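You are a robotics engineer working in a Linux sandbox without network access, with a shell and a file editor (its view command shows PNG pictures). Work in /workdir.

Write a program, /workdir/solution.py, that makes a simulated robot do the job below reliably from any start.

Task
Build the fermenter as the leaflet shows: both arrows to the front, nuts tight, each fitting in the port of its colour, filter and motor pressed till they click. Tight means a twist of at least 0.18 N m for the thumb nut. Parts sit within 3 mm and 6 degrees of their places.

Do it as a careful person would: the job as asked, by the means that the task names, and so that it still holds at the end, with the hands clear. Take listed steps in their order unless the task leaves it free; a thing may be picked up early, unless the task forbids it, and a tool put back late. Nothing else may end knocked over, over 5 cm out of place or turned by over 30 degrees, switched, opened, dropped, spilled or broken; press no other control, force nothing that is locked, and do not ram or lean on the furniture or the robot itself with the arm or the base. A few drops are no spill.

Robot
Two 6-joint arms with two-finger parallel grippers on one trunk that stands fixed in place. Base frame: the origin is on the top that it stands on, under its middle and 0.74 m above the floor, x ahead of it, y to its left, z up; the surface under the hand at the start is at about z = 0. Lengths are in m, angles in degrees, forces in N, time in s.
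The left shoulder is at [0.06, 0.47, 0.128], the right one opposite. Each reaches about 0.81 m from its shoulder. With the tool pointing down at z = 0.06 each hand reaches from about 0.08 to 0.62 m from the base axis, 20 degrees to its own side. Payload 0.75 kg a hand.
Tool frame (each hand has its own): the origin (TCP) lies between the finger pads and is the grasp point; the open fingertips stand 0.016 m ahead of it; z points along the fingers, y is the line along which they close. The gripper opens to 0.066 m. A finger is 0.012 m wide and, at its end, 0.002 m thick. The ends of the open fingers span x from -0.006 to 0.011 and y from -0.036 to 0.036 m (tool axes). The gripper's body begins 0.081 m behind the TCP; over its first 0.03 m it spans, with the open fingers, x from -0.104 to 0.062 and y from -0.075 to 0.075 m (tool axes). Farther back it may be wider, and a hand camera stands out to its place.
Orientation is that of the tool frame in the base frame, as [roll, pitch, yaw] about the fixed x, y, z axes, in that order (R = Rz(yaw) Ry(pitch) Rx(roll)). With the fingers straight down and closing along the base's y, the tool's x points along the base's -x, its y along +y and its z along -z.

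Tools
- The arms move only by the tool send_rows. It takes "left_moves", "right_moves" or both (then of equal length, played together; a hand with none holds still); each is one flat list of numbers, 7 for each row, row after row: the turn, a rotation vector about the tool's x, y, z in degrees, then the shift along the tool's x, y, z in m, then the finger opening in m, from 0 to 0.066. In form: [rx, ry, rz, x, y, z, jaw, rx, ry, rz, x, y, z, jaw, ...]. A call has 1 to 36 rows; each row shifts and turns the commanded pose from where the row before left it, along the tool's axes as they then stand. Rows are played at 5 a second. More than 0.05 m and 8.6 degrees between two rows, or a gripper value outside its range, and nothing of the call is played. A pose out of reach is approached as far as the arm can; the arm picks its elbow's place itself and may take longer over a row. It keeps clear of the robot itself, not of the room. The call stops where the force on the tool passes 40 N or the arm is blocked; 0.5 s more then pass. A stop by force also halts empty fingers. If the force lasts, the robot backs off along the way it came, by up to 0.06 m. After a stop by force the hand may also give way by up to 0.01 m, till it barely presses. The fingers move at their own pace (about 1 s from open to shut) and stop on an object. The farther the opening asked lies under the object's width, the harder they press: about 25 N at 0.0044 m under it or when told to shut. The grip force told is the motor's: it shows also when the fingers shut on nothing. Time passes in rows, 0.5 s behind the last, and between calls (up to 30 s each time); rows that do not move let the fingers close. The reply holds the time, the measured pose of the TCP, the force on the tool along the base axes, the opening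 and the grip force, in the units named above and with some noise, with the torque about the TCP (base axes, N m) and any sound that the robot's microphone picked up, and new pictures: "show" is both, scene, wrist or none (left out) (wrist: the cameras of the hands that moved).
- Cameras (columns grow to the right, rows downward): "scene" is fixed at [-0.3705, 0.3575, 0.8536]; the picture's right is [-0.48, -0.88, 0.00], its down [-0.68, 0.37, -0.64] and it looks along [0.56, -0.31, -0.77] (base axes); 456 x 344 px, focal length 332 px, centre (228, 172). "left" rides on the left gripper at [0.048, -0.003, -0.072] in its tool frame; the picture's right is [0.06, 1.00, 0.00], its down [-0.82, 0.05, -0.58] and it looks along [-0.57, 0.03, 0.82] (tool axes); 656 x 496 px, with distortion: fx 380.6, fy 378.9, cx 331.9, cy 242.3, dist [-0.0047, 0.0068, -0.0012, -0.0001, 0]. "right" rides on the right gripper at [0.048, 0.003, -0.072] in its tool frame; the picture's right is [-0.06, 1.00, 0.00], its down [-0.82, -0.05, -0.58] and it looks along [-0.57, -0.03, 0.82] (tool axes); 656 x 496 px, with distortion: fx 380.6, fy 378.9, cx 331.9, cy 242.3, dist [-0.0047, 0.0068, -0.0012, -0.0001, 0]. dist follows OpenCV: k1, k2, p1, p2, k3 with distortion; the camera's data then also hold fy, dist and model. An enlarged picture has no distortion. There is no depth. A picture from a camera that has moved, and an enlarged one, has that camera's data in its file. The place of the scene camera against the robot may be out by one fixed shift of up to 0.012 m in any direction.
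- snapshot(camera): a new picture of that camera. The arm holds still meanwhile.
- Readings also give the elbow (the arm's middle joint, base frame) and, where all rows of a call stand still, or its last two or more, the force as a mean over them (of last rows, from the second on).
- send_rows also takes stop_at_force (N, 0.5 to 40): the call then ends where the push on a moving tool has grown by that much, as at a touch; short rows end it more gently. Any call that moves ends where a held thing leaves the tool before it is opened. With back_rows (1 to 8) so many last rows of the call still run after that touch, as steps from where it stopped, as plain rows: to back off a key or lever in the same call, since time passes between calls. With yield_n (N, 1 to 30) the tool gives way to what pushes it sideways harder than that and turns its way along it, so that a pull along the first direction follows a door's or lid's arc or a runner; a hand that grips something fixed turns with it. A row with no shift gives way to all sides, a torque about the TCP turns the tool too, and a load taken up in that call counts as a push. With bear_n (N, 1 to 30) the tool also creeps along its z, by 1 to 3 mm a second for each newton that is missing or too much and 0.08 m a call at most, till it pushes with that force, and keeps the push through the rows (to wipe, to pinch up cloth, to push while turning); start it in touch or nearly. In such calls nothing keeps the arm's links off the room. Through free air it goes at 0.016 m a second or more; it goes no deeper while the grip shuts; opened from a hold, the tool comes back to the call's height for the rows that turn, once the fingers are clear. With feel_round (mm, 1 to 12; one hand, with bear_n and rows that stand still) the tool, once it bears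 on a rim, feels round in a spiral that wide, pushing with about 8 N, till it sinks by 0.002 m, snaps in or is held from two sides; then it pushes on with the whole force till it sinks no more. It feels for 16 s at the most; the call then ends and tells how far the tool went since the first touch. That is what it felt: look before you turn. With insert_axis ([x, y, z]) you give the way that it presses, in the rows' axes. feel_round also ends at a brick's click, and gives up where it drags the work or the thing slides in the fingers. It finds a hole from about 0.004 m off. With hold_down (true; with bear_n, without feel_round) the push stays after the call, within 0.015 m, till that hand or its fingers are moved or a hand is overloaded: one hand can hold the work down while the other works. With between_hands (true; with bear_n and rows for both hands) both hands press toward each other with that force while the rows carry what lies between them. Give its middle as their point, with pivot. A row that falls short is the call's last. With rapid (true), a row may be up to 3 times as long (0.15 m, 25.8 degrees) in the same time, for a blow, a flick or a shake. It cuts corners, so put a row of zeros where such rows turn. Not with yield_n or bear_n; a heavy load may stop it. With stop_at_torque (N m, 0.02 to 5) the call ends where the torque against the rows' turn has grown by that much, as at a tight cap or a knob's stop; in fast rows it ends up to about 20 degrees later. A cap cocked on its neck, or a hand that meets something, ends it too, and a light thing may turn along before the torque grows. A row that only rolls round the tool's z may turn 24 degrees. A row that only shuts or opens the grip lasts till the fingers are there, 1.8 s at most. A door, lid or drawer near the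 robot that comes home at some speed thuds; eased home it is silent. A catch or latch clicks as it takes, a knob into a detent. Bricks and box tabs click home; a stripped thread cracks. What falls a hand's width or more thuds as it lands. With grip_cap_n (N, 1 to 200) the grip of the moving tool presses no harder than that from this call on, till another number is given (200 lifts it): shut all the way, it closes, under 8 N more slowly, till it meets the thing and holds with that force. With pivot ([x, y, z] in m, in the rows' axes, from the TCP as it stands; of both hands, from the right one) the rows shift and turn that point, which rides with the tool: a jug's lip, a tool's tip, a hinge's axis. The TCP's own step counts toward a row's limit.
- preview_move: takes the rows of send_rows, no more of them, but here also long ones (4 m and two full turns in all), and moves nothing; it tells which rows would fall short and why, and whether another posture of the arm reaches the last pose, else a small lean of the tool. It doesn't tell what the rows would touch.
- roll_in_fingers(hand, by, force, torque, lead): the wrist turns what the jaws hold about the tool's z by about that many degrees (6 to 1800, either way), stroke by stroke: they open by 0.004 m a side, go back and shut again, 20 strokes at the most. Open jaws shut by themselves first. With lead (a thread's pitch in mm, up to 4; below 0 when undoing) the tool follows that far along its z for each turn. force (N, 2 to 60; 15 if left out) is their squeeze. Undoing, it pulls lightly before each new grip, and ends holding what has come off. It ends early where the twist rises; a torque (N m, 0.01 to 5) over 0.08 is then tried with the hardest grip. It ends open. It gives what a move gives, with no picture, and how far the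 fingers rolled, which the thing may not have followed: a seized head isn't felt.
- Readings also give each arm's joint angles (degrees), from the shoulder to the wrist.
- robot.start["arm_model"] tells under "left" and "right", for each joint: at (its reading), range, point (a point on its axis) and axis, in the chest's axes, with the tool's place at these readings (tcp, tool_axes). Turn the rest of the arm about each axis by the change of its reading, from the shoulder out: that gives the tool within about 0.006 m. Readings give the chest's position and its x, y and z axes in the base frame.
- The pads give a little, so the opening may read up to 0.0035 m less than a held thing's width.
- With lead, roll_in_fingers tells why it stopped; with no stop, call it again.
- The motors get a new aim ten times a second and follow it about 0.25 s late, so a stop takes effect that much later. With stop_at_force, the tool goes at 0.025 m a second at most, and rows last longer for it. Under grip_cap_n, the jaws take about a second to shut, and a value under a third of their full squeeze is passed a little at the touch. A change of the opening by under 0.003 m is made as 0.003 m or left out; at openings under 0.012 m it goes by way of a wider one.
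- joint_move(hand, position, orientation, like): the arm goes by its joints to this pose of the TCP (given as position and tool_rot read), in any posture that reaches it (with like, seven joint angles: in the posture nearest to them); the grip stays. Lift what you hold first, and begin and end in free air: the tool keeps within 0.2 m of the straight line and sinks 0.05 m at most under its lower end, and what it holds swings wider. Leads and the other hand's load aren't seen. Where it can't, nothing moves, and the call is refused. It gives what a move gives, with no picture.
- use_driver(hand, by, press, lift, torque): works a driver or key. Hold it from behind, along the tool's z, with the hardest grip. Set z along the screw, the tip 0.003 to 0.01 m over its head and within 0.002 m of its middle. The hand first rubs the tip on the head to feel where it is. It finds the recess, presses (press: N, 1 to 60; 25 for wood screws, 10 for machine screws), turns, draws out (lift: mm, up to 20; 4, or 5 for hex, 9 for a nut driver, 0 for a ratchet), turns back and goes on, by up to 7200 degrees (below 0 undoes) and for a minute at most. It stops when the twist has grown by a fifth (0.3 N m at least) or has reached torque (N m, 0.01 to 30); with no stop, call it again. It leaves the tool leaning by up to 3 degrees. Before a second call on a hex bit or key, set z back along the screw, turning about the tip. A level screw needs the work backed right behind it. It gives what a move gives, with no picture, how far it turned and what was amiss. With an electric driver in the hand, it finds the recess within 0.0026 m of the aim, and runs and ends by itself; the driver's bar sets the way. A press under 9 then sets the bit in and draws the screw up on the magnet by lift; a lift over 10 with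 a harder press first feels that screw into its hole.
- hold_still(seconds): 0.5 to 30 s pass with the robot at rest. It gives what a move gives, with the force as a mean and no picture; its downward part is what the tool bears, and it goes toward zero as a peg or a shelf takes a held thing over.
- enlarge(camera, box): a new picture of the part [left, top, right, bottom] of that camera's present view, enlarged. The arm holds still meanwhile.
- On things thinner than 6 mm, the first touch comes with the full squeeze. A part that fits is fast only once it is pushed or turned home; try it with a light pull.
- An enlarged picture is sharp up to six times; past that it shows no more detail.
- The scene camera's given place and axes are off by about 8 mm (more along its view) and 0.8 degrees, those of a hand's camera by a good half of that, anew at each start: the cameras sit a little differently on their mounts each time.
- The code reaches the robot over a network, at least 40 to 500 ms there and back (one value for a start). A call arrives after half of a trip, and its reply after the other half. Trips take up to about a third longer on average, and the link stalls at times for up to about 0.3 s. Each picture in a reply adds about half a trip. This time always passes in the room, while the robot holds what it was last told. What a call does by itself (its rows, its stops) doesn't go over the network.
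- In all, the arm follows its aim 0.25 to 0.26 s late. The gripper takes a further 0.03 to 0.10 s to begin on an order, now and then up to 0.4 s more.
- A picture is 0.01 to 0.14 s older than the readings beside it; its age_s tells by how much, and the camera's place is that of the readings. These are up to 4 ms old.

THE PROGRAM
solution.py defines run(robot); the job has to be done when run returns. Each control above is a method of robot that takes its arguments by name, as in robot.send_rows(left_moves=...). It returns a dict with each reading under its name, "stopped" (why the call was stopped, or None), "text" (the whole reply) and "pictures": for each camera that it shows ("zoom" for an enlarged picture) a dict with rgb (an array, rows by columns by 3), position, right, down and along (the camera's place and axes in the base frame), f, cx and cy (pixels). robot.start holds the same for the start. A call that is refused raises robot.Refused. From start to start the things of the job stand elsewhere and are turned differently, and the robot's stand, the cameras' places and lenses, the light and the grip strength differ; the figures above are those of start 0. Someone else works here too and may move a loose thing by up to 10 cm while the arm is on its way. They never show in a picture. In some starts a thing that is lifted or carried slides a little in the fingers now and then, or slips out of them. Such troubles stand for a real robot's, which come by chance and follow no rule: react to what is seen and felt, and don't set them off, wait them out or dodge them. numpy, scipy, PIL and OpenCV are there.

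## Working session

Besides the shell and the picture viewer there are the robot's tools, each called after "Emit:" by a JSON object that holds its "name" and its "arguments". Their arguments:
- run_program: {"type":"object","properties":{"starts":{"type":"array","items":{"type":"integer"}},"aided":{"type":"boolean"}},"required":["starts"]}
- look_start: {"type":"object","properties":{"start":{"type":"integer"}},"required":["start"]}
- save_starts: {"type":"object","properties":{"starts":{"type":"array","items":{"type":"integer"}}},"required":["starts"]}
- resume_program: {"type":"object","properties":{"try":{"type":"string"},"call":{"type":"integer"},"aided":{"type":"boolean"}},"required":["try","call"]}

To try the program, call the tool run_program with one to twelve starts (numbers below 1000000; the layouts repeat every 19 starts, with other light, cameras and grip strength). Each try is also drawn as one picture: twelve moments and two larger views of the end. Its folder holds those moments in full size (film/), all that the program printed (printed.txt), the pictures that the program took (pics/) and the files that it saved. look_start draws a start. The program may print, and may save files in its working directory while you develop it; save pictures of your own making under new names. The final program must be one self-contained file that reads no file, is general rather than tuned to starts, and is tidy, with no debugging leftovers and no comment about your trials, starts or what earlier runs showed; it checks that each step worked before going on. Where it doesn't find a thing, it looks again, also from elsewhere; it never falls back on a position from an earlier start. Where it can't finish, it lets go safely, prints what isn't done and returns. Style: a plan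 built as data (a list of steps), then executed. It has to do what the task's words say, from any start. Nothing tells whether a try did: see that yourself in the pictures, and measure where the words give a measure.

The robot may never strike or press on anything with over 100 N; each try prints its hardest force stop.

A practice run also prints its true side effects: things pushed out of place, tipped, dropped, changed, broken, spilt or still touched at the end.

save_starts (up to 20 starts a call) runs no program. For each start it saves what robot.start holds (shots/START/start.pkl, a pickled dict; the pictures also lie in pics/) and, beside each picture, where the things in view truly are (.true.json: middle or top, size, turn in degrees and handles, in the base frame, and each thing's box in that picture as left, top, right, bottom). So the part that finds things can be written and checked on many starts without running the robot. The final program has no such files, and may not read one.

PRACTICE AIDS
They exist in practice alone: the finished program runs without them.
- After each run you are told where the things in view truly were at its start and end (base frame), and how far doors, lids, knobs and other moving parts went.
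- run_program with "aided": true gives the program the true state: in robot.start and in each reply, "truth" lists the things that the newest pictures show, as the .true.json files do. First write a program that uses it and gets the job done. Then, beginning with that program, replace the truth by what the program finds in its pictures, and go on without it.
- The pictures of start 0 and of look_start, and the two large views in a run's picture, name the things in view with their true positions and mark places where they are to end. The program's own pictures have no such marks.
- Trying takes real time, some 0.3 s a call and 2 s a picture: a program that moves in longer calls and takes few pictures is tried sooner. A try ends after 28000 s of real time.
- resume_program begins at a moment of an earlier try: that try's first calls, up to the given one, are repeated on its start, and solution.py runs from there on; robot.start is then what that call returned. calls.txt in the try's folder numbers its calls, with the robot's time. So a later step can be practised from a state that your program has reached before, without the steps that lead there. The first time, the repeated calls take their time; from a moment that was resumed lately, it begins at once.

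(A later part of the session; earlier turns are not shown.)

```bash
cd /workdir; python dev/brief.py 033 . 330
```

```text
== 033_start31 569 END t=1149 real=1201
0 survey None: pla(11,-5,0) sta pla(-8,-1,-1) hol(-1,-4,0) sta(-4,-3,0) lea(2,-1,2) sha(-7,1,0) mot(-2,-6,-1) fir(-7,0,-1) sec(1,-8,0) sta(-5,-3,0) sta(-4,-3,0) hol(-6,-5,0) hol(-6,-4,0) pla(-4,-2,0) pla(-2,-2,0) sta(-4,-4,0) sta(-3,-4,0)
35 place shaft: 14s/l/-20 l.sha 72/94(-2,-4,0) l.sha 56/78(-2,-3,0) l.sta 0/0(-3,-4,0) l.sta 0/0(-3,-4,0) l.HAND 35/61(-5,-4,0).....pIN l.sta 115/147(-4,-3,0) l.sha 13/25(-6,-6,0)
55 place plate: 13s/l/-10 l.pla 402/407(-2,-2,1) l.pla 349/370(-1,-2,0) l.sta 0/0(-4,-3,0) l.sta 0/0(-4,-3,0) r.sta 234/316(-4,-4,0) r.HAND 46/50(-4,-3,0).......pIN r.sta 77/118(-3,-4,0) r.pla 376/405(-5,-3,0)
84 place first nut: 13p/l/0 l.fir 62/76(0,-3,-1) l.fir 57/77(0,-3,0) l.pla 155/167(-4,-3,0) l.HAND 52/58(-3,-4,-1).....pIN l.pla 346/375(-4,-3,0) l.fir 63/77(-3,-3,-1)
108 tighten first nut: l.pla 323/352(-4,-3,0)RRRRRRR !tqR .16 .15 .18 .18 .23 .24 .23 .23 .24 .19 .18 .12 .03 0.00 0.07 .11 .30 .35 .01 .15 .29 .36 .47 l.pla 70/83(-4,-3,0) l.fir 60/78(-3,-3,0)
198 place second nut: 19p/l/30 l.sec 66/87(0,-4,0) l.sec 80/94(0,-4,1) l.pla 123/145(-4,-2,0) l.HAND 61/71(-4,-2,0).....pIN l.pla 278/317(-4,-2,0) l.sec 79/84(-5,-2,-1)
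220 tighten second nut: r.pla 286/321(-4,-3,0)RRRRRRR !tqR .09 .10 .07 .06 0.04 .06 .10 .24 .23 .19 .18 .22 .21 .17 .20 .25 .24 .23 0.01 .12 .28 .25 .26 .25 .29 .28 .25 .31 .30 .28 .36 .28 .29 .39 .34 r.pla 206/217(-4,-3,0) r.sec 74/77(-4,-3,1)
334 place red: 12p/r/0 r.hol 291/297(-6,-4,0) r.red 38/39(-6,-5,-1) r.hol 162/174(-5,-4,0) r.red 37/40(-6,-6,-1) r.pla 195/216(-4,-3,0) l.pla 318/339(-3,-4,1) l.HAND 62/84(-3,-3,0)....pIN l.pla 299/316(-3,-4,1) l.red 20/34(-4,-4,0)
355 place blue: 12p/r/0 r.hol 233/245(-5,-4,0) r.blu 40/40(-6,-5,0) r.hol 226/240(-5,-4,0) r.blu 40/40(-6,-5,-1) r.pla 202/220(-4,-3,0) l.pla 302/325(-5,-2,-1) l.HAND 73/84(-5,-3,0)......pIN l.pla 249/279(-5,-3,-1) l.blu 32/36(-4,-4,0)
384 place yellow: 12p/r/0 r.hol 232/304(-6,-5,0) r.yel 39/39(-5,-4,0) r.hol 237/285(-5,-5,0) r.yel 40/40(-5,-4,0) r.pla 173/187(-4,-4,0) l.pla 254/271(-4,-4,1) l.HAND 72/81(-4,-4,0).....pIN l.pla 245/260(-3,-4,1) l.yel 27/34(-7,-6,-1)
409 place green: 13p/r/0 r.hol 198/250(-6,-5,0) r.gre 38/40(-6,-4,0) r.hol 179/193(-6,-4,0) r.gre 40/40(-6,-4,0) r.pla 153/164(-4,-4,0) l.pla 238/251(-4,-3,0) l.HAND 81/90(-3,-4,0)......pIN l.pla 164/184(-4,-3,0) l.gre 31/34(-2,-5,0)
435 place condenser: 11p/r/0 r.hol 89/120(-6,-5,0) r.con 41/46(-4,-5,0) r.hol 87/108(-5,-5,0) r.con 42/46(-4,-5,-1) r.pla 156/164(-4,-3,0) l.pla 165/186(-4,-2,0) l.HAND 52/59(-4,-3,1).......pIN l.pla 155/181(-4,-2,0) l.con 37/41(-2,-6,0)
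461 place filter: 12p/r/0 r.hol 100/154(-7,-5,0) r.hol 100/154(-7,-5,0) r.fil 61/67(-6,-5,0) r.hol 95/136(-6,-5,0) r.hol 97/136(-6,-5,0) r.fil 64/65(-6,-5,0) r.pla 126/135(-4,-3,0) l.pla 136/142(-3,-4,1) l.HAND 17/22(-3,-4,0)...pIN l.pla 133/141(-3,-4,1) l.fil 76/81(-2,-1,2)
484 click filter:pp !496['heard: snap']p l.pla 174/195(-5,-3,0) l.fil 57/71(-5,-3,0)
499 place motor: 29T/r/-80 r.mot 91/149(-5,-1,-1) r.mot 94/149(-5,-1,-1) r.mot 90/114(-5,-1,-2) r.HAND 58/87(-5,-3,-1)..pIN 11p/r/0 r.mot 126/157(-5,-2,-1) r.mot 120/155(-5,-2,-1) r.pla 129/140(-4,-4,0) l.pla 158/176(-5,-3,0) l.HAND 64/97(-4,-4,-1).............pIN l.pla 154/170(-5,-3,0) l.mot 75/122(-5,-2,0)
553 click motor:ppp !564['heard: snap']p l.pla 170/190(-5,-3,0) l.mot 90/135(-5,-2,0)
567 stand_back None: <<569 The fermenter is built.>>
569 :
== 033_start43 584 END t=1119 real=1207
0 survey None: pla(14,22,0) sta(20,4,0) hol(5,-2,0) sta(12,2,0) lea(14,4,-1) sha(7,-1,-1) mot(14,0,-1) fir(12,2,0) sec(14,4,-1) sta(12,0,0) sta(12,1,0) hol(13,1,0) hol(13,1,0) pla(11,-1,0) pla(12,-1,0) sta(13,0,0) sta(13,0,0)
35 place shaft: 12s/l/0 l.sha 111/161(11,0,-2) l.sha 114/161(11,0,-2) l.sha 113/138(11,0,-1) l.sta 58/68(12,0,0) l.HAND 89/102(12,0,0)......pIN l.sta 151/191(12,0,0) l.sha 19/25(13,-2,0)
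59 place plate: 12s/l/0 l.pla 401/407(12,-2,0) l.pla 352/371(12,-2,0) l.sta 0/0(12,0,0) l.sta 0/0(12,0,0) r.sta 181/262(13,0,1) r.HAND 14/73(11,4,-3)[0,2,2,2,0,4] l.HAND 201/232(12,0,1)[0,-6,11,-2,0,0]..........JAM@81 l.sta 0/0(12,0,0) l.sta 0/0(12,0,0) r.sta 190/262(13,0,1) r.HAND 42/45(12,-1,0).......pIN r.sta 51/76(14,1,-1) r
97 place first nut: 13p/l/0 l.fir 55/78(11,0,-1) l.fir 64/78(11,0,1) l.pla 140/145(12,0,0) l.HAND 54/55(12,0,0)...pIN l.pla 280/305(12,-1,0) l.fir 65/78(12,0,0)
116 tighten first nut: l.pla 295/314(12,-1,0)RRRRRRR !tqR .26 .25 .24 .24 .21 .24 .19 .14 .33 .34 .43 l.pla 49/58(13,0,0) l.fir 64/78(12,0,1)
202 place second nut: 15p/l/0 l.sec 52/76(11,0,-1) l.sec 52/76(11,0,-1) l.sec 57/78(11,0,0) l.pla 55/59(12,0,0) l.HAND 55/59(12,0,0)....JAM@221 l.pla 55/60(13,0,0) l.HAND 56/58(12,0,1)...........JAM@234 l.pla 56/59(13,0,0) l.HAND 56/58(13,0,0).....pIN l.pla 55/58(13,0,0) l.sec 67/78(12,0,0)
247 tighten second nut: r.pla 298/337(13,0,1)RRRRRRR !tqR .20 .23 .20 .22 .26 .21 .25 .26 .30 .31 .30 .30 .30 .33 .32 .35 .35 .37 .09 .26 .34 .38 .39 r.pla 149/155(13,0,1) r.sec 65/78(14,0,1)
346 place red: 23p/r/30 r.hol 203/227(12,0,1) r.red 41/42(12,0,0) r.hol 154/178(12,0,0) r.red 41/43(12,0,0) r.pla 108/123(12,0,1) l.pla 356/361(12,0,0) l.HAND 72/86(12,0,1)......pIN l.pla 310/315(12,0,1) l.red 32/35(10,-2,0)
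370 place blue: 13p/r/-10 r.hol 202/231(13,-1,0) r.blu 36/36(13,-1,-1) r.hol 158/169(12,-1,0) r.blu 36/36(13,-1,-1) r.pla 221/236(13,0,1) l.pla 263/284(13,-1,1) l.HAND 78/83(13,0,0).....pIN l.pla 212/233(13,-1,1) l.blu 31/36(16,-2,0)
394 place yellow: 13p/r/-10 r.hol 266/310(12,-1,0) r.yel 36/36(13,-1,0) r.hol 245/277(12,-1,0) r.yel 36/36(13,-1,0) r.pla 191/206(13,-1,1) l.pla 300/304(12,0,1) l.HAND 71/83(13,-1,0)........pIN l.pla 264/270(12,0,1) l.yel 34/34(11,-3,0)
420 place green: 28p/r/30 r.hol 131/166(13,0,0) r.gre 42/42(13,0,0) r.hol 128/155(13,0,1) r.gre 43/43(13,0,1) r.pla 84/87(13,0,1) l.pla 225/235(13,-1,1) l.HAND 76/90(12,0,1)..........pIN l.pla 175/190(13,0,1) l.gre 36/36(16,-1,0)
450 place condenser: 13p/r/-20 r.hol 85/102(12,-1,0) r.con 46/46(13,-1,-1) r.hol 84/97(13,-1,0) r.con 45/46(13,0,-1) r.pla 53/60(13,0,1) l.pla 178/191(13,0,1) l.HAND 57/61(13,0,1)........pIN l.pla 172/187(13,-1,1) l.con 34/38(14,0,1)
476 place filter: 16p/r/-20 r.hol 136/164(12,-1,0) r.fil 64/64(13,-1,0) r.hol 133/148(11,-1,0) r.fil 62/63(13,-1,0) r.pla 37/41(13,0,1) l.pla 138/140(12,0,1) l.HAND 25/29(12,0,1)..........pIN l.pla 134/137(12,0,1) l.fil 79/80(15,1,2)
505 click filter:pp !517['heard: snap']p r.pla 154/181(13,0,1) r.fil 61/70(13,0,1)
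520 place motor: 29T/l/60 l.mot 137/160(14,-1,-1) l.mot 137/159(14,-1,0) l.HAND 104/127(11,0,0)..pIN 12p/l/0 l.mot 131/157(12,0,0) l.mot 130/154(12,0,0) l.pla 127/137(13,0,0) r.pla 173/195(13,0,1) r.HAND 59/98(13,0,0).......pIN r.pla 163/187(13,0,1) r.mot 99/148(12,0,0)
566 click motor:pppp !579['heard: snap']p r.pla 165/187(13,0,1) r.mot 102/149(13,0,0)
582 stand_back None: <<584 The fermenter is built.>>
584 :
```

Emit:
{"name": "run_program", "arguments": {"starts": [37,38,45,58,59,60,61,63,65,66,67,68], "aided": true}}

```text
start 37: the program ran to its end; ended at 251 s after 110 calls; force stops 0; side effects: none; picture: runs/034_start37/film.png
truly, at the start (base frame, m): stirrer shaft middle [0.237, 0.17, 0.073], turned -19.0 degrees; head plate middle [0.007, 0.201, 0.017], turned -75.0 degrees; acidity probe middle [0.336, -0.366, 0.082], turned -55.0 degrees; oxygen probe middle [0.305, -0.321, 0.082], turned -55.0 degrees; temperature probe middle [0.259, -0.353, 0.084], turned -55.0 degrees; air pipe middle [0.227, -0.308, 0.079], turned -55.0 degrees; condenser middle [0.273, -0.276, 0.131], turned -55.0 degrees; thumb nut middle [0.153, 0.299, 0.009], turned 162.0 degrees; thumb nut middle [0.242, 0.286, 0.009], turned -148.0 degrees; air filter middle [0.291, -0.398, 0.122], turned 125.0 degrees; stirrer motor middle [0.006, -0.214, 0.018], turned -126.0 degrees; reagent jar cap middle [0.548, 0.56, 0.098], turned -75.0 degrees; probe holder middle [0.282, -0.337, 0.057], turned -55.0 degrees; leaflet middle [0.435, 0.264, 0.133], turned -89.0 degrees; reagent jar middle [0.548, 0.56, 0.052], turned -75.0 degrees; glass slide carton middle [0.548, -0.63, 0.014], turned -83.0 degrees
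truly, at the end (base frame, m): stirrer shaft middle [0.168, -0.05, 0.109], turned -40.0 degrees; head plate middle [0.168, -0.049, 0.155], turned -90.0 degrees; acidity probe middle [0.336, -0.366, 0.082], turned -55.0 degrees; oxygen probe middle [0.305, -0.321, 0.082], turned -55.0 degrees; temperature probe middle [0.259, -0.353, 0.084], turned -55.0 degrees; air pipe middle [0.227, -0.308, 0.079], turned -55.0 degrees; condenser middle [0.273, -0.276, 0.131], turned -55.0 degrees; thumb nut middle [0.153, 0.299, 0.009], turned 162.0 degrees; thumb nut middle [0.242, 0.286, 0.009], turned -148.0 degrees; air filter middle [0.291, -0.398, 0.122], turned 125.0 degrees; stirrer motor middle [0.006, -0.214, 0.018], turned -126.0 degrees; probe holder middle [0.282, -0.337, 0.057], turned -55.0 degrees; leaflet middle [0.435, 0.264, 0.133], turned -89.0 degrees
place first nut: the left arm has no clear way
place first nut: the left arm has no clear way
place first nut: the left arm has no clear way
place first nut: the left arm has no clear way
place first nut: the left arm has no clear way
Not done: place first nut, tighten first nut, place second nut, tighten second nut, place red, place blue, place yellow, place green, place condenser, place filter, click filter, place motor, click motor

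start 38: the program ran to its end; ended at 1118 s after 610 calls; force stops 0; side effects: none; picture: runs/034_start38/film.png
truly, at the start (base frame, m): stirrer shaft middle [0.391, -0.1, 0.073], turned -80.0 degrees; head plate middle [0.039, 0.275, 0.017], turned -65.0 degrees; acidity probe middle [0.261, -0.352, 0.082], turned -69.0 degrees; oxygen probe middle [0.241, -0.3, 0.082], turned -69.0 degrees; temperature probe middle [0.189, -0.32, 0.084], turned -69.0 degrees; condenser middle [0.221, -0.249, 0.131], turned -69.0 degrees; air filter middle [0.209, -0.372, 0.122], turned 111.0 degrees; stirrer motor middle [0.003, -0.227, 0.018], turned 164.0 degrees; probe holder middle [0.215, -0.31, 0.057], turned -69.0 degrees; reagent jar cap middle [0.548, 0.56, 0.098], turned -75.0 degrees; reagent jar middle [0.548, 0.56, 0.052], turned -75.0 degrees; leaflet middle [0.464, 0.237, 0.133], turned -76.0 degrees; fermenter stand middle [0.168, -0.05, 0.079], turned -90.0 degrees; glass slide carton middle [0.548, -0.63, 0.014], turned -83.0 degrees
truly, at the end (base frame, m): stirrer shaft middle [0.169, -0.049, 0.109], turned -48.0 degrees; head plate middle [0.168, -0.049, 0.155], turned -90.0 degrees; acidity probe middle [0.141, -0.029, 0.124], turned 30.0 degrees; oxygen probe middle [0.14, -0.069, 0.124], turned -90.0 degrees; temperature probe middle [0.178, -0.081, 0.126], turned 0.0 degrees; air pipe middle [0.178, -0.017, 0.121], turned -62.0 degrees; condenser middle [0.201, -0.048, 0.173], turned -40.0 degrees; thumb nut middle [0.168, 0.028, 0.154], turned -36.0 degrees; thumb nut middle [0.168, -0.128, 0.155], turned -55.0 degrees; air filter middle [0.178, -0.017, 0.194], turned -172.0 degrees; stirrer motor middle [0.168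, -0.049, 0.204], turned -109.0 degrees; probe holder middle [0.215, -0.31, 0.057], turned -69.0 degrees; leaflet middle [0.464, 0.237, 0.133], turned -76.0 degrees
The fermenter is built.

start 45: the program ran to its end; ended at 1150 s after 626 calls; force stops 0; side effects: none; picture: runs/034_start45/film.png
truly, at the start (base frame, m): stirrer shaft middle [0.327, -0.113, 0.073], turned -101.0 degrees; head plate middle [0.163, 0.149, 0.017], turned 3.0 degrees; acidity probe middle [0.265, -0.37, 0.082], turned -114.0 degrees; oxygen probe middle [0.287, -0.32, 0.082], turned -114.0 degrees; temperature probe middle [0.236, -0.297, 0.084], turned -114.0 degrees; air pipe middle [0.258, -0.247, 0.079], turned -114.0 degrees; condenser middle [0.309, -0.269, 0.131], turned -114.0 degrees; thumb nut middle [0.182, 0.303, 0.009], turned 40.0 degrees; thumb nut middle [0.234, 0.348, 0.009], turned -93.0 degrees; air filter middle [0.213, -0.347, 0.122], turned 66.0 degrees; stirrer motor middle [0.075, -0.282, 0.018], turned -161.0 degrees; probe holder middle [0.261, -0.308, 0.057], turned -114.0 degrees; reagent jar cap middle [0.548, 0.56, 0.098], turned -75.0 degrees; leaflet middle [0.463, 0.222, 0.133], turned -95.0 degrees; reagent jar middle [0.548, 0.56, 0.052], turned -75.0 degrees
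truly, at the end (base frame, m): stirrer shaft middle [0.169, -0.049, 0.109], turned -81.0 degrees; head plate middle [0.168, -0.049, 0.155], turned -89.0 degrees; acidity probe middle [0.139, -0.029, 0.124], turned -10.0 degrees; oxygen probe middle [0.14, -0.069, 0.124], turned -89.0 degrees; temperature probe middle [0.178, -0.082, 0.126], turned -50.0 degrees; air pipe middle [0.178, -0.016, 0.121], turned -69.0 degrees; condenser middle [0.201, -0.048, 0.173], turned -120.0 degrees; thumb nut middle [0.168, 0.029, 0.154], turned -57.0 degrees; thumb nut middle [0.169, -0.127, 0.155], turned 71.0 degrees; air filter middle [0.178, -0.016, 0.194], turned 141.0 degrees; stirrer motor middle [0.168, -0.049, 0.204], turned -40.0 degrees; probe holder middle [0.261, -0.308, 0.057], turned -114.0 degrees; reagent jar cap middle [0.548, 0.56, 0.098], turned -75.0 degrees; leaflet middle [0.463, 0.222, 0.133], turned -95.0 degrees; reagent jar middle [0.548, 0.56, 0.052], turned -75.0 degrees
The fermenter is built.

start 58: the program ran to its end; ended at 496 s after 244 calls; force stops 2, the hardest at 90 N; side effects: none; picture: runs/034_start58/film.png
truly, at the start (base frame, m): stirrer shaft middle [0.278, 0.176, 0.073], turned -12.0 degrees; head plate middle [0.06, 0.198, 0.017], turned 100.0 degrees; acidity probe middle [0.247, -0.389, 0.082], turned -84.0 degrees; oxygen probe middle [0.241, -0.335, 0.082], turned -84.0 degrees; temperature probe middle [0.186, -0.341, 0.084], turned -84.0 degrees; air pipe middle [0.18, -0.286, 0.079], turned -84.0 degrees; condenser middle [0.235, -0.28, 0.131], turned -84.0 degrees; thumb nut middle [0.15, 0.347, 0.009], turned -88.0 degrees; thumb nut middle [0.18, 0.295, 0.009], turned 129.0 degrees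; air filter middle [0.192, -0.395, 0.122], turned 96.0 degrees; stirrer motor middle [0.035, -0.254, 0.018], turned 71.0 degrees; probe holder middle [0.213, -0.338, 0.057], turned -84.0 degrees; reagent jar cap middle [0.548, 0.56, 0.098], turned -75.0 degrees; reagent jar middle [0.548, 0.56, 0.052], turned -75.0 degrees; leaflet middle [0.491, 0.164, 0.133], turned -85.0 degrees
truly, at the end (base frame, m): stirrer shaft middle [0.169, -0.05, 0.109], turned -42.0 degrees; head plate middle [0.168, -0.05, 0.155], turned -90.0 degrees; acidity probe middle [0.247, -0.389, 0.082], turned -84.0 degrees; oxygen probe middle [0.241, -0.335, 0.082], turned -84.0 degrees; temperature probe middle [0.186, -0.341, 0.084], turned -84.0 degrees; air pipe middle [0.18, -0.286, 0.079], turned -84.0 degrees; condenser middle [0.235, -0.28, 0.131], turned -84.0 degrees; thumb nut middle [0.15, 0.347, 0.009], turned -88.0 degrees; thumb nut middle [0.168, 0.028, 0.154], turned 42.0 degrees; air filter middle [0.192, -0.395, 0.122], turned 96.0 degrees; stirrer motor middle [0.035, -0.254, 0.018], turned 71.0 degrees; reagent jar cap middle [0.548, 0.56, 0.098], turned -75.0 degrees; reagent jar middle [0.548, 0.56, 0.052], turned -75.0 degrees; probe holder middle [0.213, -0.338, 0.057], turned -84.0 degrees; leaflet middle [0.491, 0.164, 0.133], turned -85.0 degrees
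place second nut: the left arm was stopped: stopped in row 20 (left hand): the force on the tool passed its limit at 90 N (the readings are from after the stop); the commanded pose is now the measured one
place second nut: the left arm was stopped: stopped in row 3 (left hand): the force on the tool passed its limit at 48 N (the readings are from after the stop); the commanded pose is now the measured one
place second nut: the left arm cannot reach where it should
place second nut: the left arm cannot reach where it should
place second nut: the left arm cannot reach where it should
stand_back : the left arm cannot reach where it should
stand_back : the left arm cannot reach where it should
stand_back : the left arm cannot reach where it should
stand_back : the left arm cannot reach where it should
stand_back : the left arm cannot reach where it should
Not done: place second nut, tighten second nut, place red, place blue, place yellow, place green, place condenser, place filter, click filter, place motor, click motor

start 59: the program ran to its end; ended at 1057 s after 529 calls; force stops 0; side effects: none; picture: runs/034_start59/film.png
truly, at the start (base frame, m): stirrer shaft middle [0.214, 0.162, 0.073], turned 39.0 degrees; head plate middle [0.012, 0.25, 0.017], turned -62.0 degrees; acidity probe middle [0.29, -0.343, 0.082], turned -79.0 degrees; oxygen probe middle [0.28, -0.289, 0.082], turned -79.0 degrees; temperature probe middle [0.225, -0.3, 0.084], turned -79.0 degrees; air pipe middle [0.215, -0.245, 0.079], turned -79.0 degrees; condenser middle [0.27, -0.235, 0.131], turned -79.0 degrees; thumb nut middle [0.16, 0.282, 0.009], turned -53.0 degrees; thumb nut middle [0.218, 0.264, 0.009], turned 89.0 degrees; air filter middle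 [0.235, -0.354, 0.122], turned 101.0 degrees; stirrer motor middle [0.02, -0.248, 0.018], turned 19.0 degrees; probe holder middle [0.252, -0.294, 0.057], turned -79.0 degrees; reagent jar cap middle [0.548, 0.56, 0.098], turned -75.0 degrees; reagent jar middle [0.548, 0.56, 0.052], turned -75.0 degrees; leaflet middle [0.505, 0.167, 0.133], turned -90.0 degrees
truly, at the end (base frame, m): stirrer shaft middle [0.168, -0.048, 0.109], turned 19.0 degrees; head plate middle [0.169, -0.048, 0.155], turned -90.0 degrees; acidity probe middle [0.141, -0.029, 0.124], turned 28.0 degrees; oxygen probe middle [0.141, -0.069, 0.124], turned -89.0 degrees; temperature probe middle [0.179, -0.081, 0.126], turned -8.0 degrees; air pipe middle [0.179, -0.016, 0.121], turned -61.0 degrees; condenser middle [0.203, -0.047, 0.173], turned -45.0 degrees; thumb nut middle [0.168, 0.029, 0.154], turned -125.0 degrees; thumb nut middle [0.169, -0.127, 0.155], turned -125.0 degrees; air filter middle [0.179, -0.016, 0.194], turned 160.0 degrees; stirrer motor middle [0.169, -0.048, 0.204], turned 29.0 degrees; probe holder middle [0.252, -0.294, 0.057], turned -79.0 degrees; reagent jar cap middle [0.548, 0.56, 0.098], turned -75.0 degrees; reagent jar middle [0.548, 0.56, 0.052], turned -75.0 degrees
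The fermenter is built.

start 60: the program ran to its end; ended at 415 s after 205 calls; force stops 5, the hardest at 62 N; side effects: none; picture: runs/034_start60/film.png
truly, at the start (base frame, m): stirrer shaft middle [0.319, 0.0, 0.073], turned 88.0 degrees; head plate middle [0.035, 0.268, 0.017], turned 136.0 degrees; acidity probe middle [0.257, -0.327, 0.082], turned -89.0 degrees; oxygen probe middle [0.256, -0.272, 0.082], turned -89.0 degrees; temperature probe middle [0.2, -0.273, 0.084], turned -89.0 degrees; air pipe middle [0.199, -0.218, 0.079], turned -89.0 degrees; condenser middle [0.255, -0.217, 0.131], turned -89.0 degrees; thumb nut middle [0.279, 0.19, 0.009], turned 96.0 degrees; thumb nut middle [0.234, 0.25, 0.009], turned 66.0 degrees; air filter middle [0.201, -0.328, 0.122], turned 91.0 degrees; stirrer motor middle [0.095, -0.195, 0.018], turned 20.0 degrees; probe holder middle [0.228, -0.273, 0.057], turned -89.0 degrees; reagent jar cap middle [0.548, 0.56, 0.098], turned -75.0 degrees; reagent jar middle [0.548, 0.56, 0.052], turned -75.0 degrees; leaflet middle [0.502, 0.177, 0.133], turned -88.0 degrees
truly, at the end (base frame, m): stirrer shaft middle [0.169, -0.049, 0.109], turned 108.0 degrees; head plate middle [0.169, -0.048, 0.155], turned -89.0 degrees; acidity probe middle [0.257, -0.327, 0.082], turned -89.0 degrees; oxygen probe middle [0.256, -0.272, 0.082], turned -89.0 degrees; temperature probe middle [0.2, -0.273, 0.084], turned -89.0 degrees; air pipe middle [0.199, -0.218, 0.079], turned -89.0 degrees; condenser middle [0.255, -0.217, 0.131], turned -89.0 degrees; thumb nut middle [0.279, 0.19, 0.009], turned 96.0 degrees; thumb nut middle [0.168, 0.029, 0.154], turned -73.0 degrees; air filter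 middle [0.201, -0.328, 0.122], turned 91.0 degrees; stirrer motor middle [0.095, -0.195, 0.018], turned 20.0 degrees; probe holder middle [0.228, -0.273, 0.057], turned -89.0 degrees; reagent jar cap middle [0.548, 0.56, 0.098], turned -75.0 degrees; reagent jar middle [0.548, 0.56, 0.052], turned -75.0 degrees
place second nut: the left arm was stopped: stopped in row 17 (left hand): the force on the tool passed its limit at 46 N (the readings are from after the stop); the commanded pose is now the measured one
place second nut: the left arm was stopped: stopped in row 4 (left hand): the force on the tool passed its limit at 48 N (the readings are from after the stop); the commanded pose is now the measured one
place second nut: the left arm was stopped: stopped in row 4 (left hand): the force on the tool passed its limit at 49 N (the readings are from after the stop); the commanded pose is now the measured one
place second nut: the left arm was stopped: stopped in row 4 (left hand): the force on the tool passed its limit at 55 N (the readings are from after the stop); the commanded pose is now the measured one
place second nut: the left arm was stopped: stopped in row 4 (left hand): the force on the tool passed its limit at 62 N (the readings are from after the stop); the commanded pose is now the measured one
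Not done: place second nut, tighten second nut, place red, place blue, place yellow, place green, place condenser, place filter, click filter, place motor, click motor

start 61: the program ran to its end; ended at 1032 s after 482 calls; force stops 5, the hardest at 63 N; side effects: none; picture: runs/034_start61/film.png
truly, at the start (base frame, m): stirrer shaft middle [0.235, 0.379, 0.073], turned -152.0 degrees; head plate middle [0.075, 0.161, 0.017], turned 173.0 degrees; acidity probe middle [0.21, -0.364, 0.082], turned -126.0 degrees; oxygen probe middle [0.243, -0.32, 0.082], turned -126.0 degrees; temperature probe middle [0.197, -0.287, 0.084], turned -126.0 degrees; air pipe middle [0.23, -0.243, 0.079], turned -126.0 degrees; condenser middle [0.275, -0.275, 0.131], turned -126.0 degrees; thumb nut middle [0.091, 0.279, 0.009], turned 98.0 degrees; thumb nut middle [0.218, 0.209, 0.009], turned 161.0 degrees; air filter middle [0.165, -0.332, 0.122], turned 54.0 degrees; stirrer motor middle [0.009, -0.178, 0.018], turned 41.0 degrees; probe holder middle [0.22, -0.304, 0.057], turned -126.0 degrees; reagent jar cap middle [0.548, 0.56, 0.098], turned -75.0 degrees; reagent jar middle [0.548, 0.56, 0.052], turned -75.0 degrees; leaflet middle [0.458, 0.154, 0.133], turned -104.0 degrees; fermenter stand middle [0.168, -0.05, 0.079], turned -90.0 degrees
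truly, at the end (base frame, m): stirrer shaft middle [0.168, -0.048, 0.109], turned 158.0 degrees; head plate middle [0.168, -0.047, 0.155], turned -88.0 degrees; acidity probe middle [0.14, -0.028, 0.124], turned -28.0 degrees; oxygen probe middle [0.142, -0.067, 0.124], turned -105.0 degrees; temperature probe middle [0.179, -0.079, 0.126], turned -68.0 degrees; air pipe middle [0.178, -0.014, 0.121], turned -68.0 degrees; condenser middle [0.203, -0.046, 0.173], turned -119.0 degrees; thumb nut middle [0.167, 0.03, 0.154], turned 34.0 degrees; thumb nut middle [0.17, -0.126, 0.155], turned -63.0 degrees; air filter middle [0.178, -0.014, 0.194], turned 112.0 degrees; stirrer motor middle [0.009, -0.178, 0.018], turned 41.0 degrees; probe holder middle [0.22, -0.304, 0.057], turned -126.0 degrees; reagent jar cap middle [0.548, 0.56, 0.098], turned -75.0 degrees; reagent jar middle [0.548, 0.56, 0.052], turned -75.0 degrees; leaflet middle [0.458, 0.154, 0.133], turned -104.0 degrees
place motor: the right arm was stopped: stopped in row 22 (right hand): the force on the tool passed its limit at 45 N (the readings are from after the stop); the commanded pose is now the measured one
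place motor: the right arm was stopped: stopped in row 5 (right hand): the force on the tool passed its limit at 59 N (the readings are from after the stop); the commanded pose is now the measured one
place motor: the right arm was stopped: stopped in row 5 (right hand): the force on the tool passed its limit at 63 N (the readings are from after the stop); the commanded pose is now the measured one
place motor: the right arm was stopped: stopped in row 6 (right hand): the force on the tool passed its limit at 48 N (the readings are from after the stop); the commanded pose is now the measured one
place motor: the right arm was stopped: stopped in row 6 (right hand): the force on the tool passed its limit at 62 N (the readings are from after the stop); the commanded pose is now the measured one
Not done: place motor, click motor

start 63: the program ran to its end; ended at 1245 s after 574 calls; force stops 0; side effects: none; picture: runs/034_start63/film.png
truly, at the start (base frame, m): stirrer shaft middle [0.232, 0.174, 0.073], turned 70.0 degrees; head plate middle [0.046, 0.16, 0.017], turned 17.0 degrees; acidity probe middle [0.25, -0.355, 0.082], turned -119.0 degrees; oxygen probe middle [0.277, -0.307, 0.082], turned -119.0 degrees; temperature probe middle [0.228, -0.279, 0.084], turned -119.0 degrees; air pipe middle [0.255, -0.231, 0.079], turned -119.0 degrees; condenser middle [0.304, -0.259, 0.131], turned -119.0 degrees; thumb nut middle [0.177, 0.303, 0.009], turned 84.0 degrees; thumb nut middle [0.229, 0.34, 0.009], turned -70.0 degrees; air filter middle [0.201, -0.327, 0.122], turned 61.0 degrees; stirrer motor middle [0.002, -0.207, 0.018], turned 169.0 degrees; probe holder middle [0.252, -0.293, 0.057], turned -119.0 degrees; reagent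 jar cap middle [0.548, 0.56, 0.098], turned -75.0 degrees; reagent jar middle [0.548, 0.56, 0.052], turned -75.0 degrees; leaflet middle [0.479, 0.138, 0.133], turned -83.0 degrees; glass slide carton middle [0.548, -0.63, 0.014], turned -83.0 degrees
truly, at the end (base frame, m): stirrer shaft middle [0.169, -0.048, 0.109], turned 50.0 degrees; head plate middle [0.168, -0.047, 0.155], turned -90.0 degrees; acidity probe middle [0.14, -0.028, 0.124], turned -19.0 degrees; oxygen probe middle [0.14, -0.068, 0.124], turned -100.0 degrees; temperature probe middle [0.178, -0.08, 0.126], turned -59.0 degrees; air pipe middle [0.178, -0.015, 0.121], turned -89.0 degrees; condenser middle [0.203, -0.046, 0.173], turned -80.0 degrees; thumb nut middle [0.167, 0.03, 0.154], turned 3.0 degrees; thumb nut middle [0.169, -0.126, 0.155], turned 35.0 degrees; air filter middle [0.178, -0.015, 0.194], turned 120.0 degrees; stirrer motor middle [0.168, -0.047, 0.204], turned -109.0 degrees; probe holder middle [0.252, -0.293, 0.057], turned -119.0 degrees; reagent jar cap middle [0.548, 0.56, 0.098], turned -75.0 degrees; reagent jar middle [0.548, 0.56, 0.052], turned -75.0 degrees
The fermenter is built.

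start 65: the program ran to its end; ended at 1176 s after 648 calls; force stops 0; side effects: none; picture: runs/034_start65/film.png
truly, at the start (base frame, m): stirrer shaft middle [0.178, 0.243, 0.073], turned 91.0 degrees; head plate middle [0.017, 0.275, 0.017], turned 98.0 degrees; acidity probe middle [0.281, -0.235, 0.082], turned -73.0 degrees; oxygen probe middle [0.264, -0.182, 0.082], turned -73.0 degrees; temperature probe middle [0.211, -0.199, 0.084], turned -73.0 degrees; air pipe middle [0.194, -0.147, 0.079], turned -73.0 degrees; condenser middle [0.248, -0.13, 0.131], turned -73.0 degrees; thumb nut middle [0.257, 0.323, 0.009], turned 74.0 degrees; thumb nut middle [0.212, 0.407, 0.009], turned -64.0 degrees; air filter middle [0.227, -0.252, 0.122], turned 107.0 degrees; stirrer motor middle [0.078, -0.283, 0.018], turned -113.0 degrees; probe holder middle [0.237, -0.191, 0.057], turned -73.0 degrees; fermenter stand middle [0.168, 0.05, 0.079], turned -90.0 degrees; leaflet middle [0.405, 0.369, 0.133], turned -88.0 degrees
truly, at the end (base frame, m): stirrer shaft middle [0.167, 0.05, 0.109], turned 71.0 degrees; head plate middle [0.168, 0.051, 0.155], turned -90.0 degrees; acidity probe middle [0.14, 0.07, 0.124], turned -109.0 degrees; oxygen probe middle [0.141, 0.03, 0.124], turned -59.0 degrees; temperature probe middle [0.178, 0.018, 0.126], turned -30.0 degrees; air pipe middle [0.178, 0.084, 0.121], turned -90.0 degrees; condenser middle [0.202, 0.05, 0.173], turned -89.0 degrees; thumb nut middle [0.168, 0.128, 0.154], turned -23.0 degrees; thumb nut middle [0.168, -0.028, 0.155], turned -120.0 degrees; air filter middle [0.178, 0.084, 0.194], turned 171.0 degrees; stirrer motor middle [0.168, 0.051, 0.204], turned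 118.0 degrees; leaflet middle [0.405, 0.369, 0.133], turned -88.0 degrees; probe holder middle [0.237, -0.191, 0.057], turned -73.0 degrees; glass slide carton middle [0.548, -0.53, 0.014], turned -83.0 degrees
The fermenter is built.

start 66: the program ran to its end; ended at 1400 s after 591 calls; force stops 0; side effects: none; picture: runs/034_start66/film.png
truly, at the start (base frame, m): stirrer shaft middle [0.178, 0.176, 0.073], turned -61.0 degrees; head plate middle [0.019, 0.228, 0.017], turned 85.0 degrees; acidity probe middle [0.304, -0.403, 0.082], turned -78.0 degrees; oxygen probe middle [0.292, -0.349, 0.082], turned -78.0 degrees; temperature probe middle [0.238, -0.361, 0.084], turned -78.0 degrees; air pipe middle [0.226, -0.307, 0.079], turned -78.0 degrees; condenser middle [0.281, -0.296, 0.131], turned -78.0 degrees; thumb nut middle [0.29, 0.165, 0.009], turned 100.0 degrees; thumb nut middle [0.21, 0.317, 0.009], turned 117.0 degrees; air filter middle [0.249, -0.415, 0.122], turned 102.0 degrees; stirrer motor middle [0.085, -0.265, 0.018], turned -136.0 degrees; reagent jar cap middle [0.548, 0.56, 0.098], turned -75.0 degrees; probe holder middle [0.265, -0.355, 0.057], turned -78.0 degrees; reagent jar middle [0.548, 0.56, 0.052], turned -75.0 degrees; leaflet middle [0.501, 0.212, 0.133], turned -94.0 degrees; glass slide carton middle [0.548, -0.63, 0.014], turned -83.0 degrees
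truly, at the end (base frame, m): stirrer shaft middle [0.168, -0.049, 0.109], turned -71.0 degrees; head plate middle [0.168, -0.049, 0.155], turned -89.0 degrees; acidity probe middle [0.139, -0.03, 0.124], turned 41.0 degrees; oxygen probe middle [0.14, -0.069, 0.124], turned -90.0 degrees; temperature probe middle [0.178, -0.081, 0.126], turned 10.0 degrees; air pipe middle [0.177, -0.017, 0.121], turned -61.0 degrees; condenser middle [0.201, -0.049, 0.173], turned -90.0 degrees; thumb nut middle [0.168, -0.128, 0.155], turned -129.0 degrees; thumb nut middle [0.168, 0.028, 0.154], turned 10.0 degrees; air filter middle [0.177, -0.017, 0.194], turned -161.0 degrees; stirrer motor middle [0.168, -0.049, 0.204], turned 89.0 degrees; probe holder middle [0.265, -0.355, 0.057], turned -78.0 degrees; reagent jar cap middle [0.548, 0.56, 0.098], turned -75.0 degrees; reagent jar middle [0.548, 0.56, 0.052], turned -75.0 degrees; leaflet middle [0.501, 0.212, 0.133], turned -94.0 degrees
The fermenter is built.

start 67: the program ran to its end; ended at 1128 s after 587 calls; force stops 0; side effects: none; picture: runs/034_start67/film.png
truly, at the start (base frame, m): stirrer shaft middle [0.249, 0.254, 0.073], turned -166.0 degrees; head plate middle [0.07, 0.265, 0.017], turned -94.0 degrees; acidity probe middle [0.347, -0.274, 0.082], turned -54.0 degrees; oxygen probe middle [0.315, -0.23, 0.082], turned -54.0 degrees; temperature probe middle [0.269, -0.263, 0.084], turned -54.0 degrees; air pipe middle [0.237, -0.219, 0.079], turned -54.0 degrees; condenser middle [0.282, -0.186, 0.131], turned -54.0 degrees; thumb nut middle [0.273, 0.41, 0.009], turned 63.0 degrees; thumb nut middle [0.216, 0.345, 0.009], turned 149.0 degrees; air filter middle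 [0.302, -0.307, 0.122], turned 126.0 degrees; stirrer motor middle [0.09, -0.189, 0.018], turned -3.0 degrees; probe holder middle [0.292, -0.246, 0.057], turned -54.0 degrees; leaflet middle [0.455, 0.292, 0.133], turned -90.0 degrees; fermenter stand middle [0.168, 0.05, 0.079], turned -90.0 degrees
truly, at the end (base frame, m): stirrer shaft middle [0.168, 0.049, 0.109], turned 164.0 degrees; head plate middle [0.169, 0.049, 0.155], turned -90.0 degrees; acidity probe middle [0.141, 0.068, 0.124], turned 49.0 degrees; oxygen probe middle [0.142, 0.028, 0.124], turned -50.0 degrees; temperature probe middle [0.18, 0.016, 0.126], turned 9.0 degrees; air pipe middle [0.18, 0.08, 0.121], turned 81.0 degrees; condenser middle [0.202, 0.048, 0.173], turned -21.0 degrees; thumb nut middle [0.168, 0.128, 0.154], turned -80.0 degrees; thumb nut middle [0.168, -0.028, 0.155], turned 138.0 degrees; air filter middle [0.18, 0.08, 0.194], turned -151.0 degrees; stirrer motor middle [0.169, 0.049, 0.204], turned -62.0 degrees; probe holder middle [0.292, -0.247, 0.057], turned -54.0 degrees; leaflet middle [0.455, 0.292, 0.133], turned -90.0 degrees; reagent jar cap middle [0.548, 0.66, 0.098], turned -75.0 degrees; glass slide carton middle [0.548, -0.53, 0.014], turned -83.0 degrees
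The fermenter is built.

start 68: the program ran to its end; ended at 1374 s after 666 calls; force stops 0; side effects: none; picture: runs/034_start68/film.png
truly, at the start (base frame, m): stirrer shaft middle [0.285, 0.144, 0.073], turned -175.0 degrees; head plate middle [0.039, 0.256, 0.017], turned -74.0 degrees; acidity probe middle [0.29, -0.334, 0.082], turned -119.0 degrees; oxygen probe middle [0.317, -0.286, 0.082], turned -119.0 degrees; temperature probe middle [0.268, -0.259, 0.084], turned -119.0 degrees; air pipe middle [0.295, -0.211, 0.079], turned -119.0 degrees; condenser middle [0.344, -0.238, 0.131], turned -119.0 degrees; thumb nut middle [0.162, 0.218, 0.009], turned 85.0 degrees; thumb nut middle [0.332, 0.275, 0.009], turned 95.0 degrees; air filter middle [0.241, -0.307, 0.122], turned 61.0 degrees; stirrer motor middle [0.05, -0.288, 0.018], turned -84.0 degrees; probe holder middle [0.293, -0.272, 0.057], turned -119.0 degrees; reagent jar cap middle [0.548, 0.56, 0.098], turned -75.0 degrees; reagent jar middle [0.548, 0.56, 0.052], turned -75.0 degrees; leaflet middle [0.504, 0.219, 0.133], turned -85.0 degrees; fermenter stand middle [0.168, -0.05, 0.079], turned -90.0 degrees
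truly, at the end (base frame, m): stirrer shaft middle [0.168, -0.049, 0.109], turned 156.0 degrees; head plate middle [0.168, -0.049, 0.155], turned -91.0 degrees; acidity probe middle [0.141, -0.029, 0.124], turned -20.0 degrees; oxygen probe middle [0.141, -0.069, 0.124], turned -91.0 degrees; temperature probe middle [0.179, -0.082, 0.126], turned -51.0 degrees; air pipe middle [0.179, -0.017, 0.121], turned -70.0 degrees; condenser middle [0.203, -0.05, 0.173], turned -70.0 degrees; thumb nut middle [0.168, 0.028, 0.154], turned 6.0 degrees; thumb nut middle [0.168, -0.128, 0.155], turned -54.0 degrees; air filter middle [0.179, -0.017, 0.194], turned 127.0 degrees; stirrer motor middle [0.168, -0.049, 0.204], turned -7.0 degrees; probe holder middle [0.293, -0.272, 0.057], turned -119.0 degrees; reagent jar cap middle [0.548, 0.56, 0.098], turned -75.0 degrees; leaflet middle [0.504, 0.219, 0.133], turned -85.0 degrees
The fermenter is built.
```

```bash
cd /workdir; for r in 58 60 61; do echo == $r; n=$(grep -m1 "passed its limit" runs/034_start$r/calls.log | cut -d' ' -f1); awk -v n=$n '$1>=n-3 && $1<=n+5' runs/034_start$r/calls.log | cut -c1-215; done; cat dev/t6.py
```

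```text
== 58
222 send_rows {'left_moves': 1} {'position': [0.1689, 0.0335, 0.2075], 'tool_rot': [176.4, -1.8, -117.4], 'contact_force': [-2.7, 10.1, -3.7], 'mean force': [-3.08, 10.83, -4.28], 'torque': [-0.05, -0.08, 0.05], 'wi
223 snapshot {'camera': 'left'} {} None []
224 send_rows {'left_moves': 24} {'position': [0.3574, 0.2438, 0.355], 'tool_rot': [-166.7, 2.3, -146.3], 'contact_force': [-2.6, 2.0, -0.8], 'torque': [-0.24, -0.13, -0.03], 'width': 0.0656, 'grasp_force': 0.0} Non
225 send_rows {'left_moves': 23} {'position': [0.5113, 0.5719, 0.1777], 'tool_rot': [-175.6, -14.2, 174.4], 'contact_force': [9.7, 3.0, 7.6], 'torque': [0.15, -0.84, -0.18], 'width': 0.0656, 'grasp_force': 0.1} stop
226 send_rows {'left_moves': 1, 'grip_cap_n': 200} {'position': [0.5114, 0.5719, 0.1776], 'tool_rot': [-175.6, -14.2, 174.4], 'contact_force': [8.2, 2.6, 7.3], 'mean force': [9.07, 2.91, 7.45], 'torque': [0.13, -0.7
227 send_rows {'left_moves': 8} {'position': [0.513, 0.5729, 0.2318], 'tool_rot': [-176.3, -13.4, 175.0], 'contact_force': [-18.6, -4.8, -7.5], 'torque': [0.13, -0.2, 0.04], 'width': 0.0656, 'grasp_force': 0.1} None
228 send_rows {'left_moves': 7} {'position': [0.5125, 0.5761, 0.2325], 'tool_rot': [-175.9, -13.6, 173.3], 'contact_force': [-8.4, -1.5, -4.0], 'torque': [0.27, -0.95, -0.11], 'width': 0.0656, 'grasp_force': 0.1} st
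229 send_rows {'left_moves': 1, 'grip_cap_n': 200} {'position': [0.5124, 0.5756, 0.2325], 'tool_rot': [-176.1, -13.7, 174.2], 'contact_force': [-12.4, -2.9, -6.2], 'mean force': [-12.44, -2.56, -6.72], 'torque': [0.
230 send_rows {'left_moves': 8} {'position': [0.5124, 0.5755, 0.2474], 'tool_rot': [-176.5, -12.8, 174.8], 'contact_force': [-19.2, -4.3, -9.4], 'torque': [-0.07, -0.25, -0.05], 'width': 0.0656, 'grasp_force': 0.1, 
== 60
197 send_rows {'left_moves': 1} {'position': [0.1643, 0.0303, 0.2063], 'tool_rot': [179.2, -3.4, -146.3], 'contact_force': [-0.6, 0.4, -6.0], 'mean force': [-0.33, -0.02, -5.75], 'torque': [-0.31, -0.04, 0.04], 'wid
198 snapshot {'camera': 'left'} {} None []
199 send_rows {'left_moves': 22} {'position': [0.5146, 0.4373, 0.3741], 'tool_rot': [-165.0, 13.9, -152.0], 'contact_force': [0.4, -0.1, -5.9], 'torque': [0.0, -0.28, 0.1], 'width': 0.0661, 'grasp_force': 0.1} None 
200 send_rows {'left_moves': 22} {'position': [0.5585, 0.5612, 0.2687], 'tool_rot': [-171.9, 5.3, -154.1], 'contact_force': [-10.3, -2.9, -7.3], 'torque': [0.06, -0.3, 0.1], 'width': 0.0661, 'grasp_force': 0.1} stop
201 send_rows {'left_moves': 8} {'position': [0.5591, 0.558, 0.2688], 'tool_rot': [-172.1, 4.9, -152.3], 'contact_force': [-28.6, -6.5, -1.6], 'torque': [0.79, -2.77, 0.54], 'width': 0.0661, 'grasp_force': 0.1} stop
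202 send_rows {'left_moves': 8} {'position': [0.5578, 0.5583, 0.2693], 'tool_rot': [-172.2, 4.6, -152.7], 'contact_force': [-5.1, -1.0, -3.5], 'torque': [-0.07, -0.06, 0.03], 'width': 0.0661, 'grasp_force': 0.1} sto
203 send_rows {'left_moves': 8} {'position': [0.5583, 0.5561, 0.2697], 'tool_rot': [-172.2, 4.3, -151.8], 'contact_force': [-4.9, -1.2, -3.6], 'torque': [0.04, -0.45, 0.1], 'width': 0.0661, 'grasp_force': 0.1} stopp
204 send_rows {'left_moves': 8} {'position': [0.5583, 0.5538, 0.2706], 'tool_rot': [-172.3, 3.7, -150.5], 'contact_force': [6.7, 1.4, 6.2], 'torque': [0.08, -0.56, 0.17], 'width': 0.0661, 'grasp_force': 0.1} stopped
205 send_rows {'left_moves': 15} {'position': [0.2509, 0.468, 0.3204], 'tool_rot': [-178.0, 3.6, 175.3], 'contact_force': [5.6, -0.2, 5.1], 'torque': [0.03, -0.24, 0.03], 'width': 0.0661, 'grasp_force': 0.0} None []
== 61
463 enlarge {'camera': 'left', 'box': [221, 184, 439, 349]} {} None ['3.00 times; it has an f, cx and cy of its own']
464 send_rows {'left_moves': 31} {'position': [0.2457, 0.4715, 0.3167], 'tool_rot': [179.1, 0.0, 178.8], 'contact_force': [5.1, -1.2, 4.9], 'torque': [0.11, 0.25, 0.06], 'width': 0.0658, 'grasp_force': 0.0} None []
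465 send_rows {'right_moves': 22} {'position': [0.1091, -0.149, 0.2213], 'tool_rot': [167.3, 2.7, -30.2], 'contact_force': [1.2, 1.0, 4.4], 'torque': [-0.33, -0.01, 0.05], 'width': 0.0661, 'grasp_force': 0.1} None [
466 send_rows {'right_moves': 22} {'position': [0.0602, -0.1426, 0.1062], 'tool_rot': [178.9, 28.7, 42.8], 'contact_force': [-1.0, -2.6, 1.5], 'torque': [0.46, -0.26, -0.1], 'width': 0.0661, 'grasp_force': 0.1} stop
467 send_rows {'right_moves': 1, 'grip_cap_n': 200} {'position': [0.0602, -0.1426, 0.1062], 'tool_rot': [178.9, 28.7, 42.8], 'contact_force': [0.0, -3.6, -0.2], 'mean force': [-0.66, -2.84, -0.13], 'torque': [0.28, 
468 send_rows {'right_moves': 8} {'position': [0.0609, -0.1409, 0.1592], 'tool_rot': [179.2, 27.9, 42.8], 'contact_force': [0.0, 0.6, -6.2], 'torque': [0.34, -0.1, -0.07], 'width': 0.0661, 'grasp_force': 0.1} None [
469 send_rows {'right_moves': 5} {'position': [0.0639, -0.1331, 0.1074], 'tool_rot': [180.0, 28.1, 44.4], 'contact_force': [-0.6, -2.5, -2.4], 'torque': [0.34, -0.07, -0.11], 'width': 0.0661, 'grasp_force': 0.1} sto
470 send_rows {'right_moves': 1, 'grip_cap_n': 200} {'position': [0.0638, -0.1334, 0.1075], 'tool_rot': [180.0, 28.1, 44.4], 'contact_force': [-1.0, -2.2, -0.9], 'mean force': [-0.73, -1.91, -0.94], 'torque': [0.29,
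471 send_rows {'right_moves': 8} {'position': [0.0646, -0.1318, 0.1604], 'tool_rot': [-179.5, 27.5, 44.9], 'contact_force': [-0.5, 0.5, -6.9], 'torque': [0.27, -0.18, -0.05], 'width': 0.0661, 'grasp_force': 0.1} Non
exec(open('/workdir/dev/lib.py').read())
lo,hi=map(int,sys.argv[2].split('-')); f=lambda v:' '.join(f'{x:5.2f}' for x in np.clip(v,-99,99))
for x in calls(sys.argv[1]):
    if lo<=x.n<=hi: print(x.n,x.side[0],f'{x.rows:2d}','daim',f(x.daim[[0,1,2,4]]),'| dq',f(x.dq[[0,1,2,4]]),'| lag',f(x.lag[[0,1,2,4]]),'| F',np.round(rz(-x.q[0])@x.F).astype(int))
```

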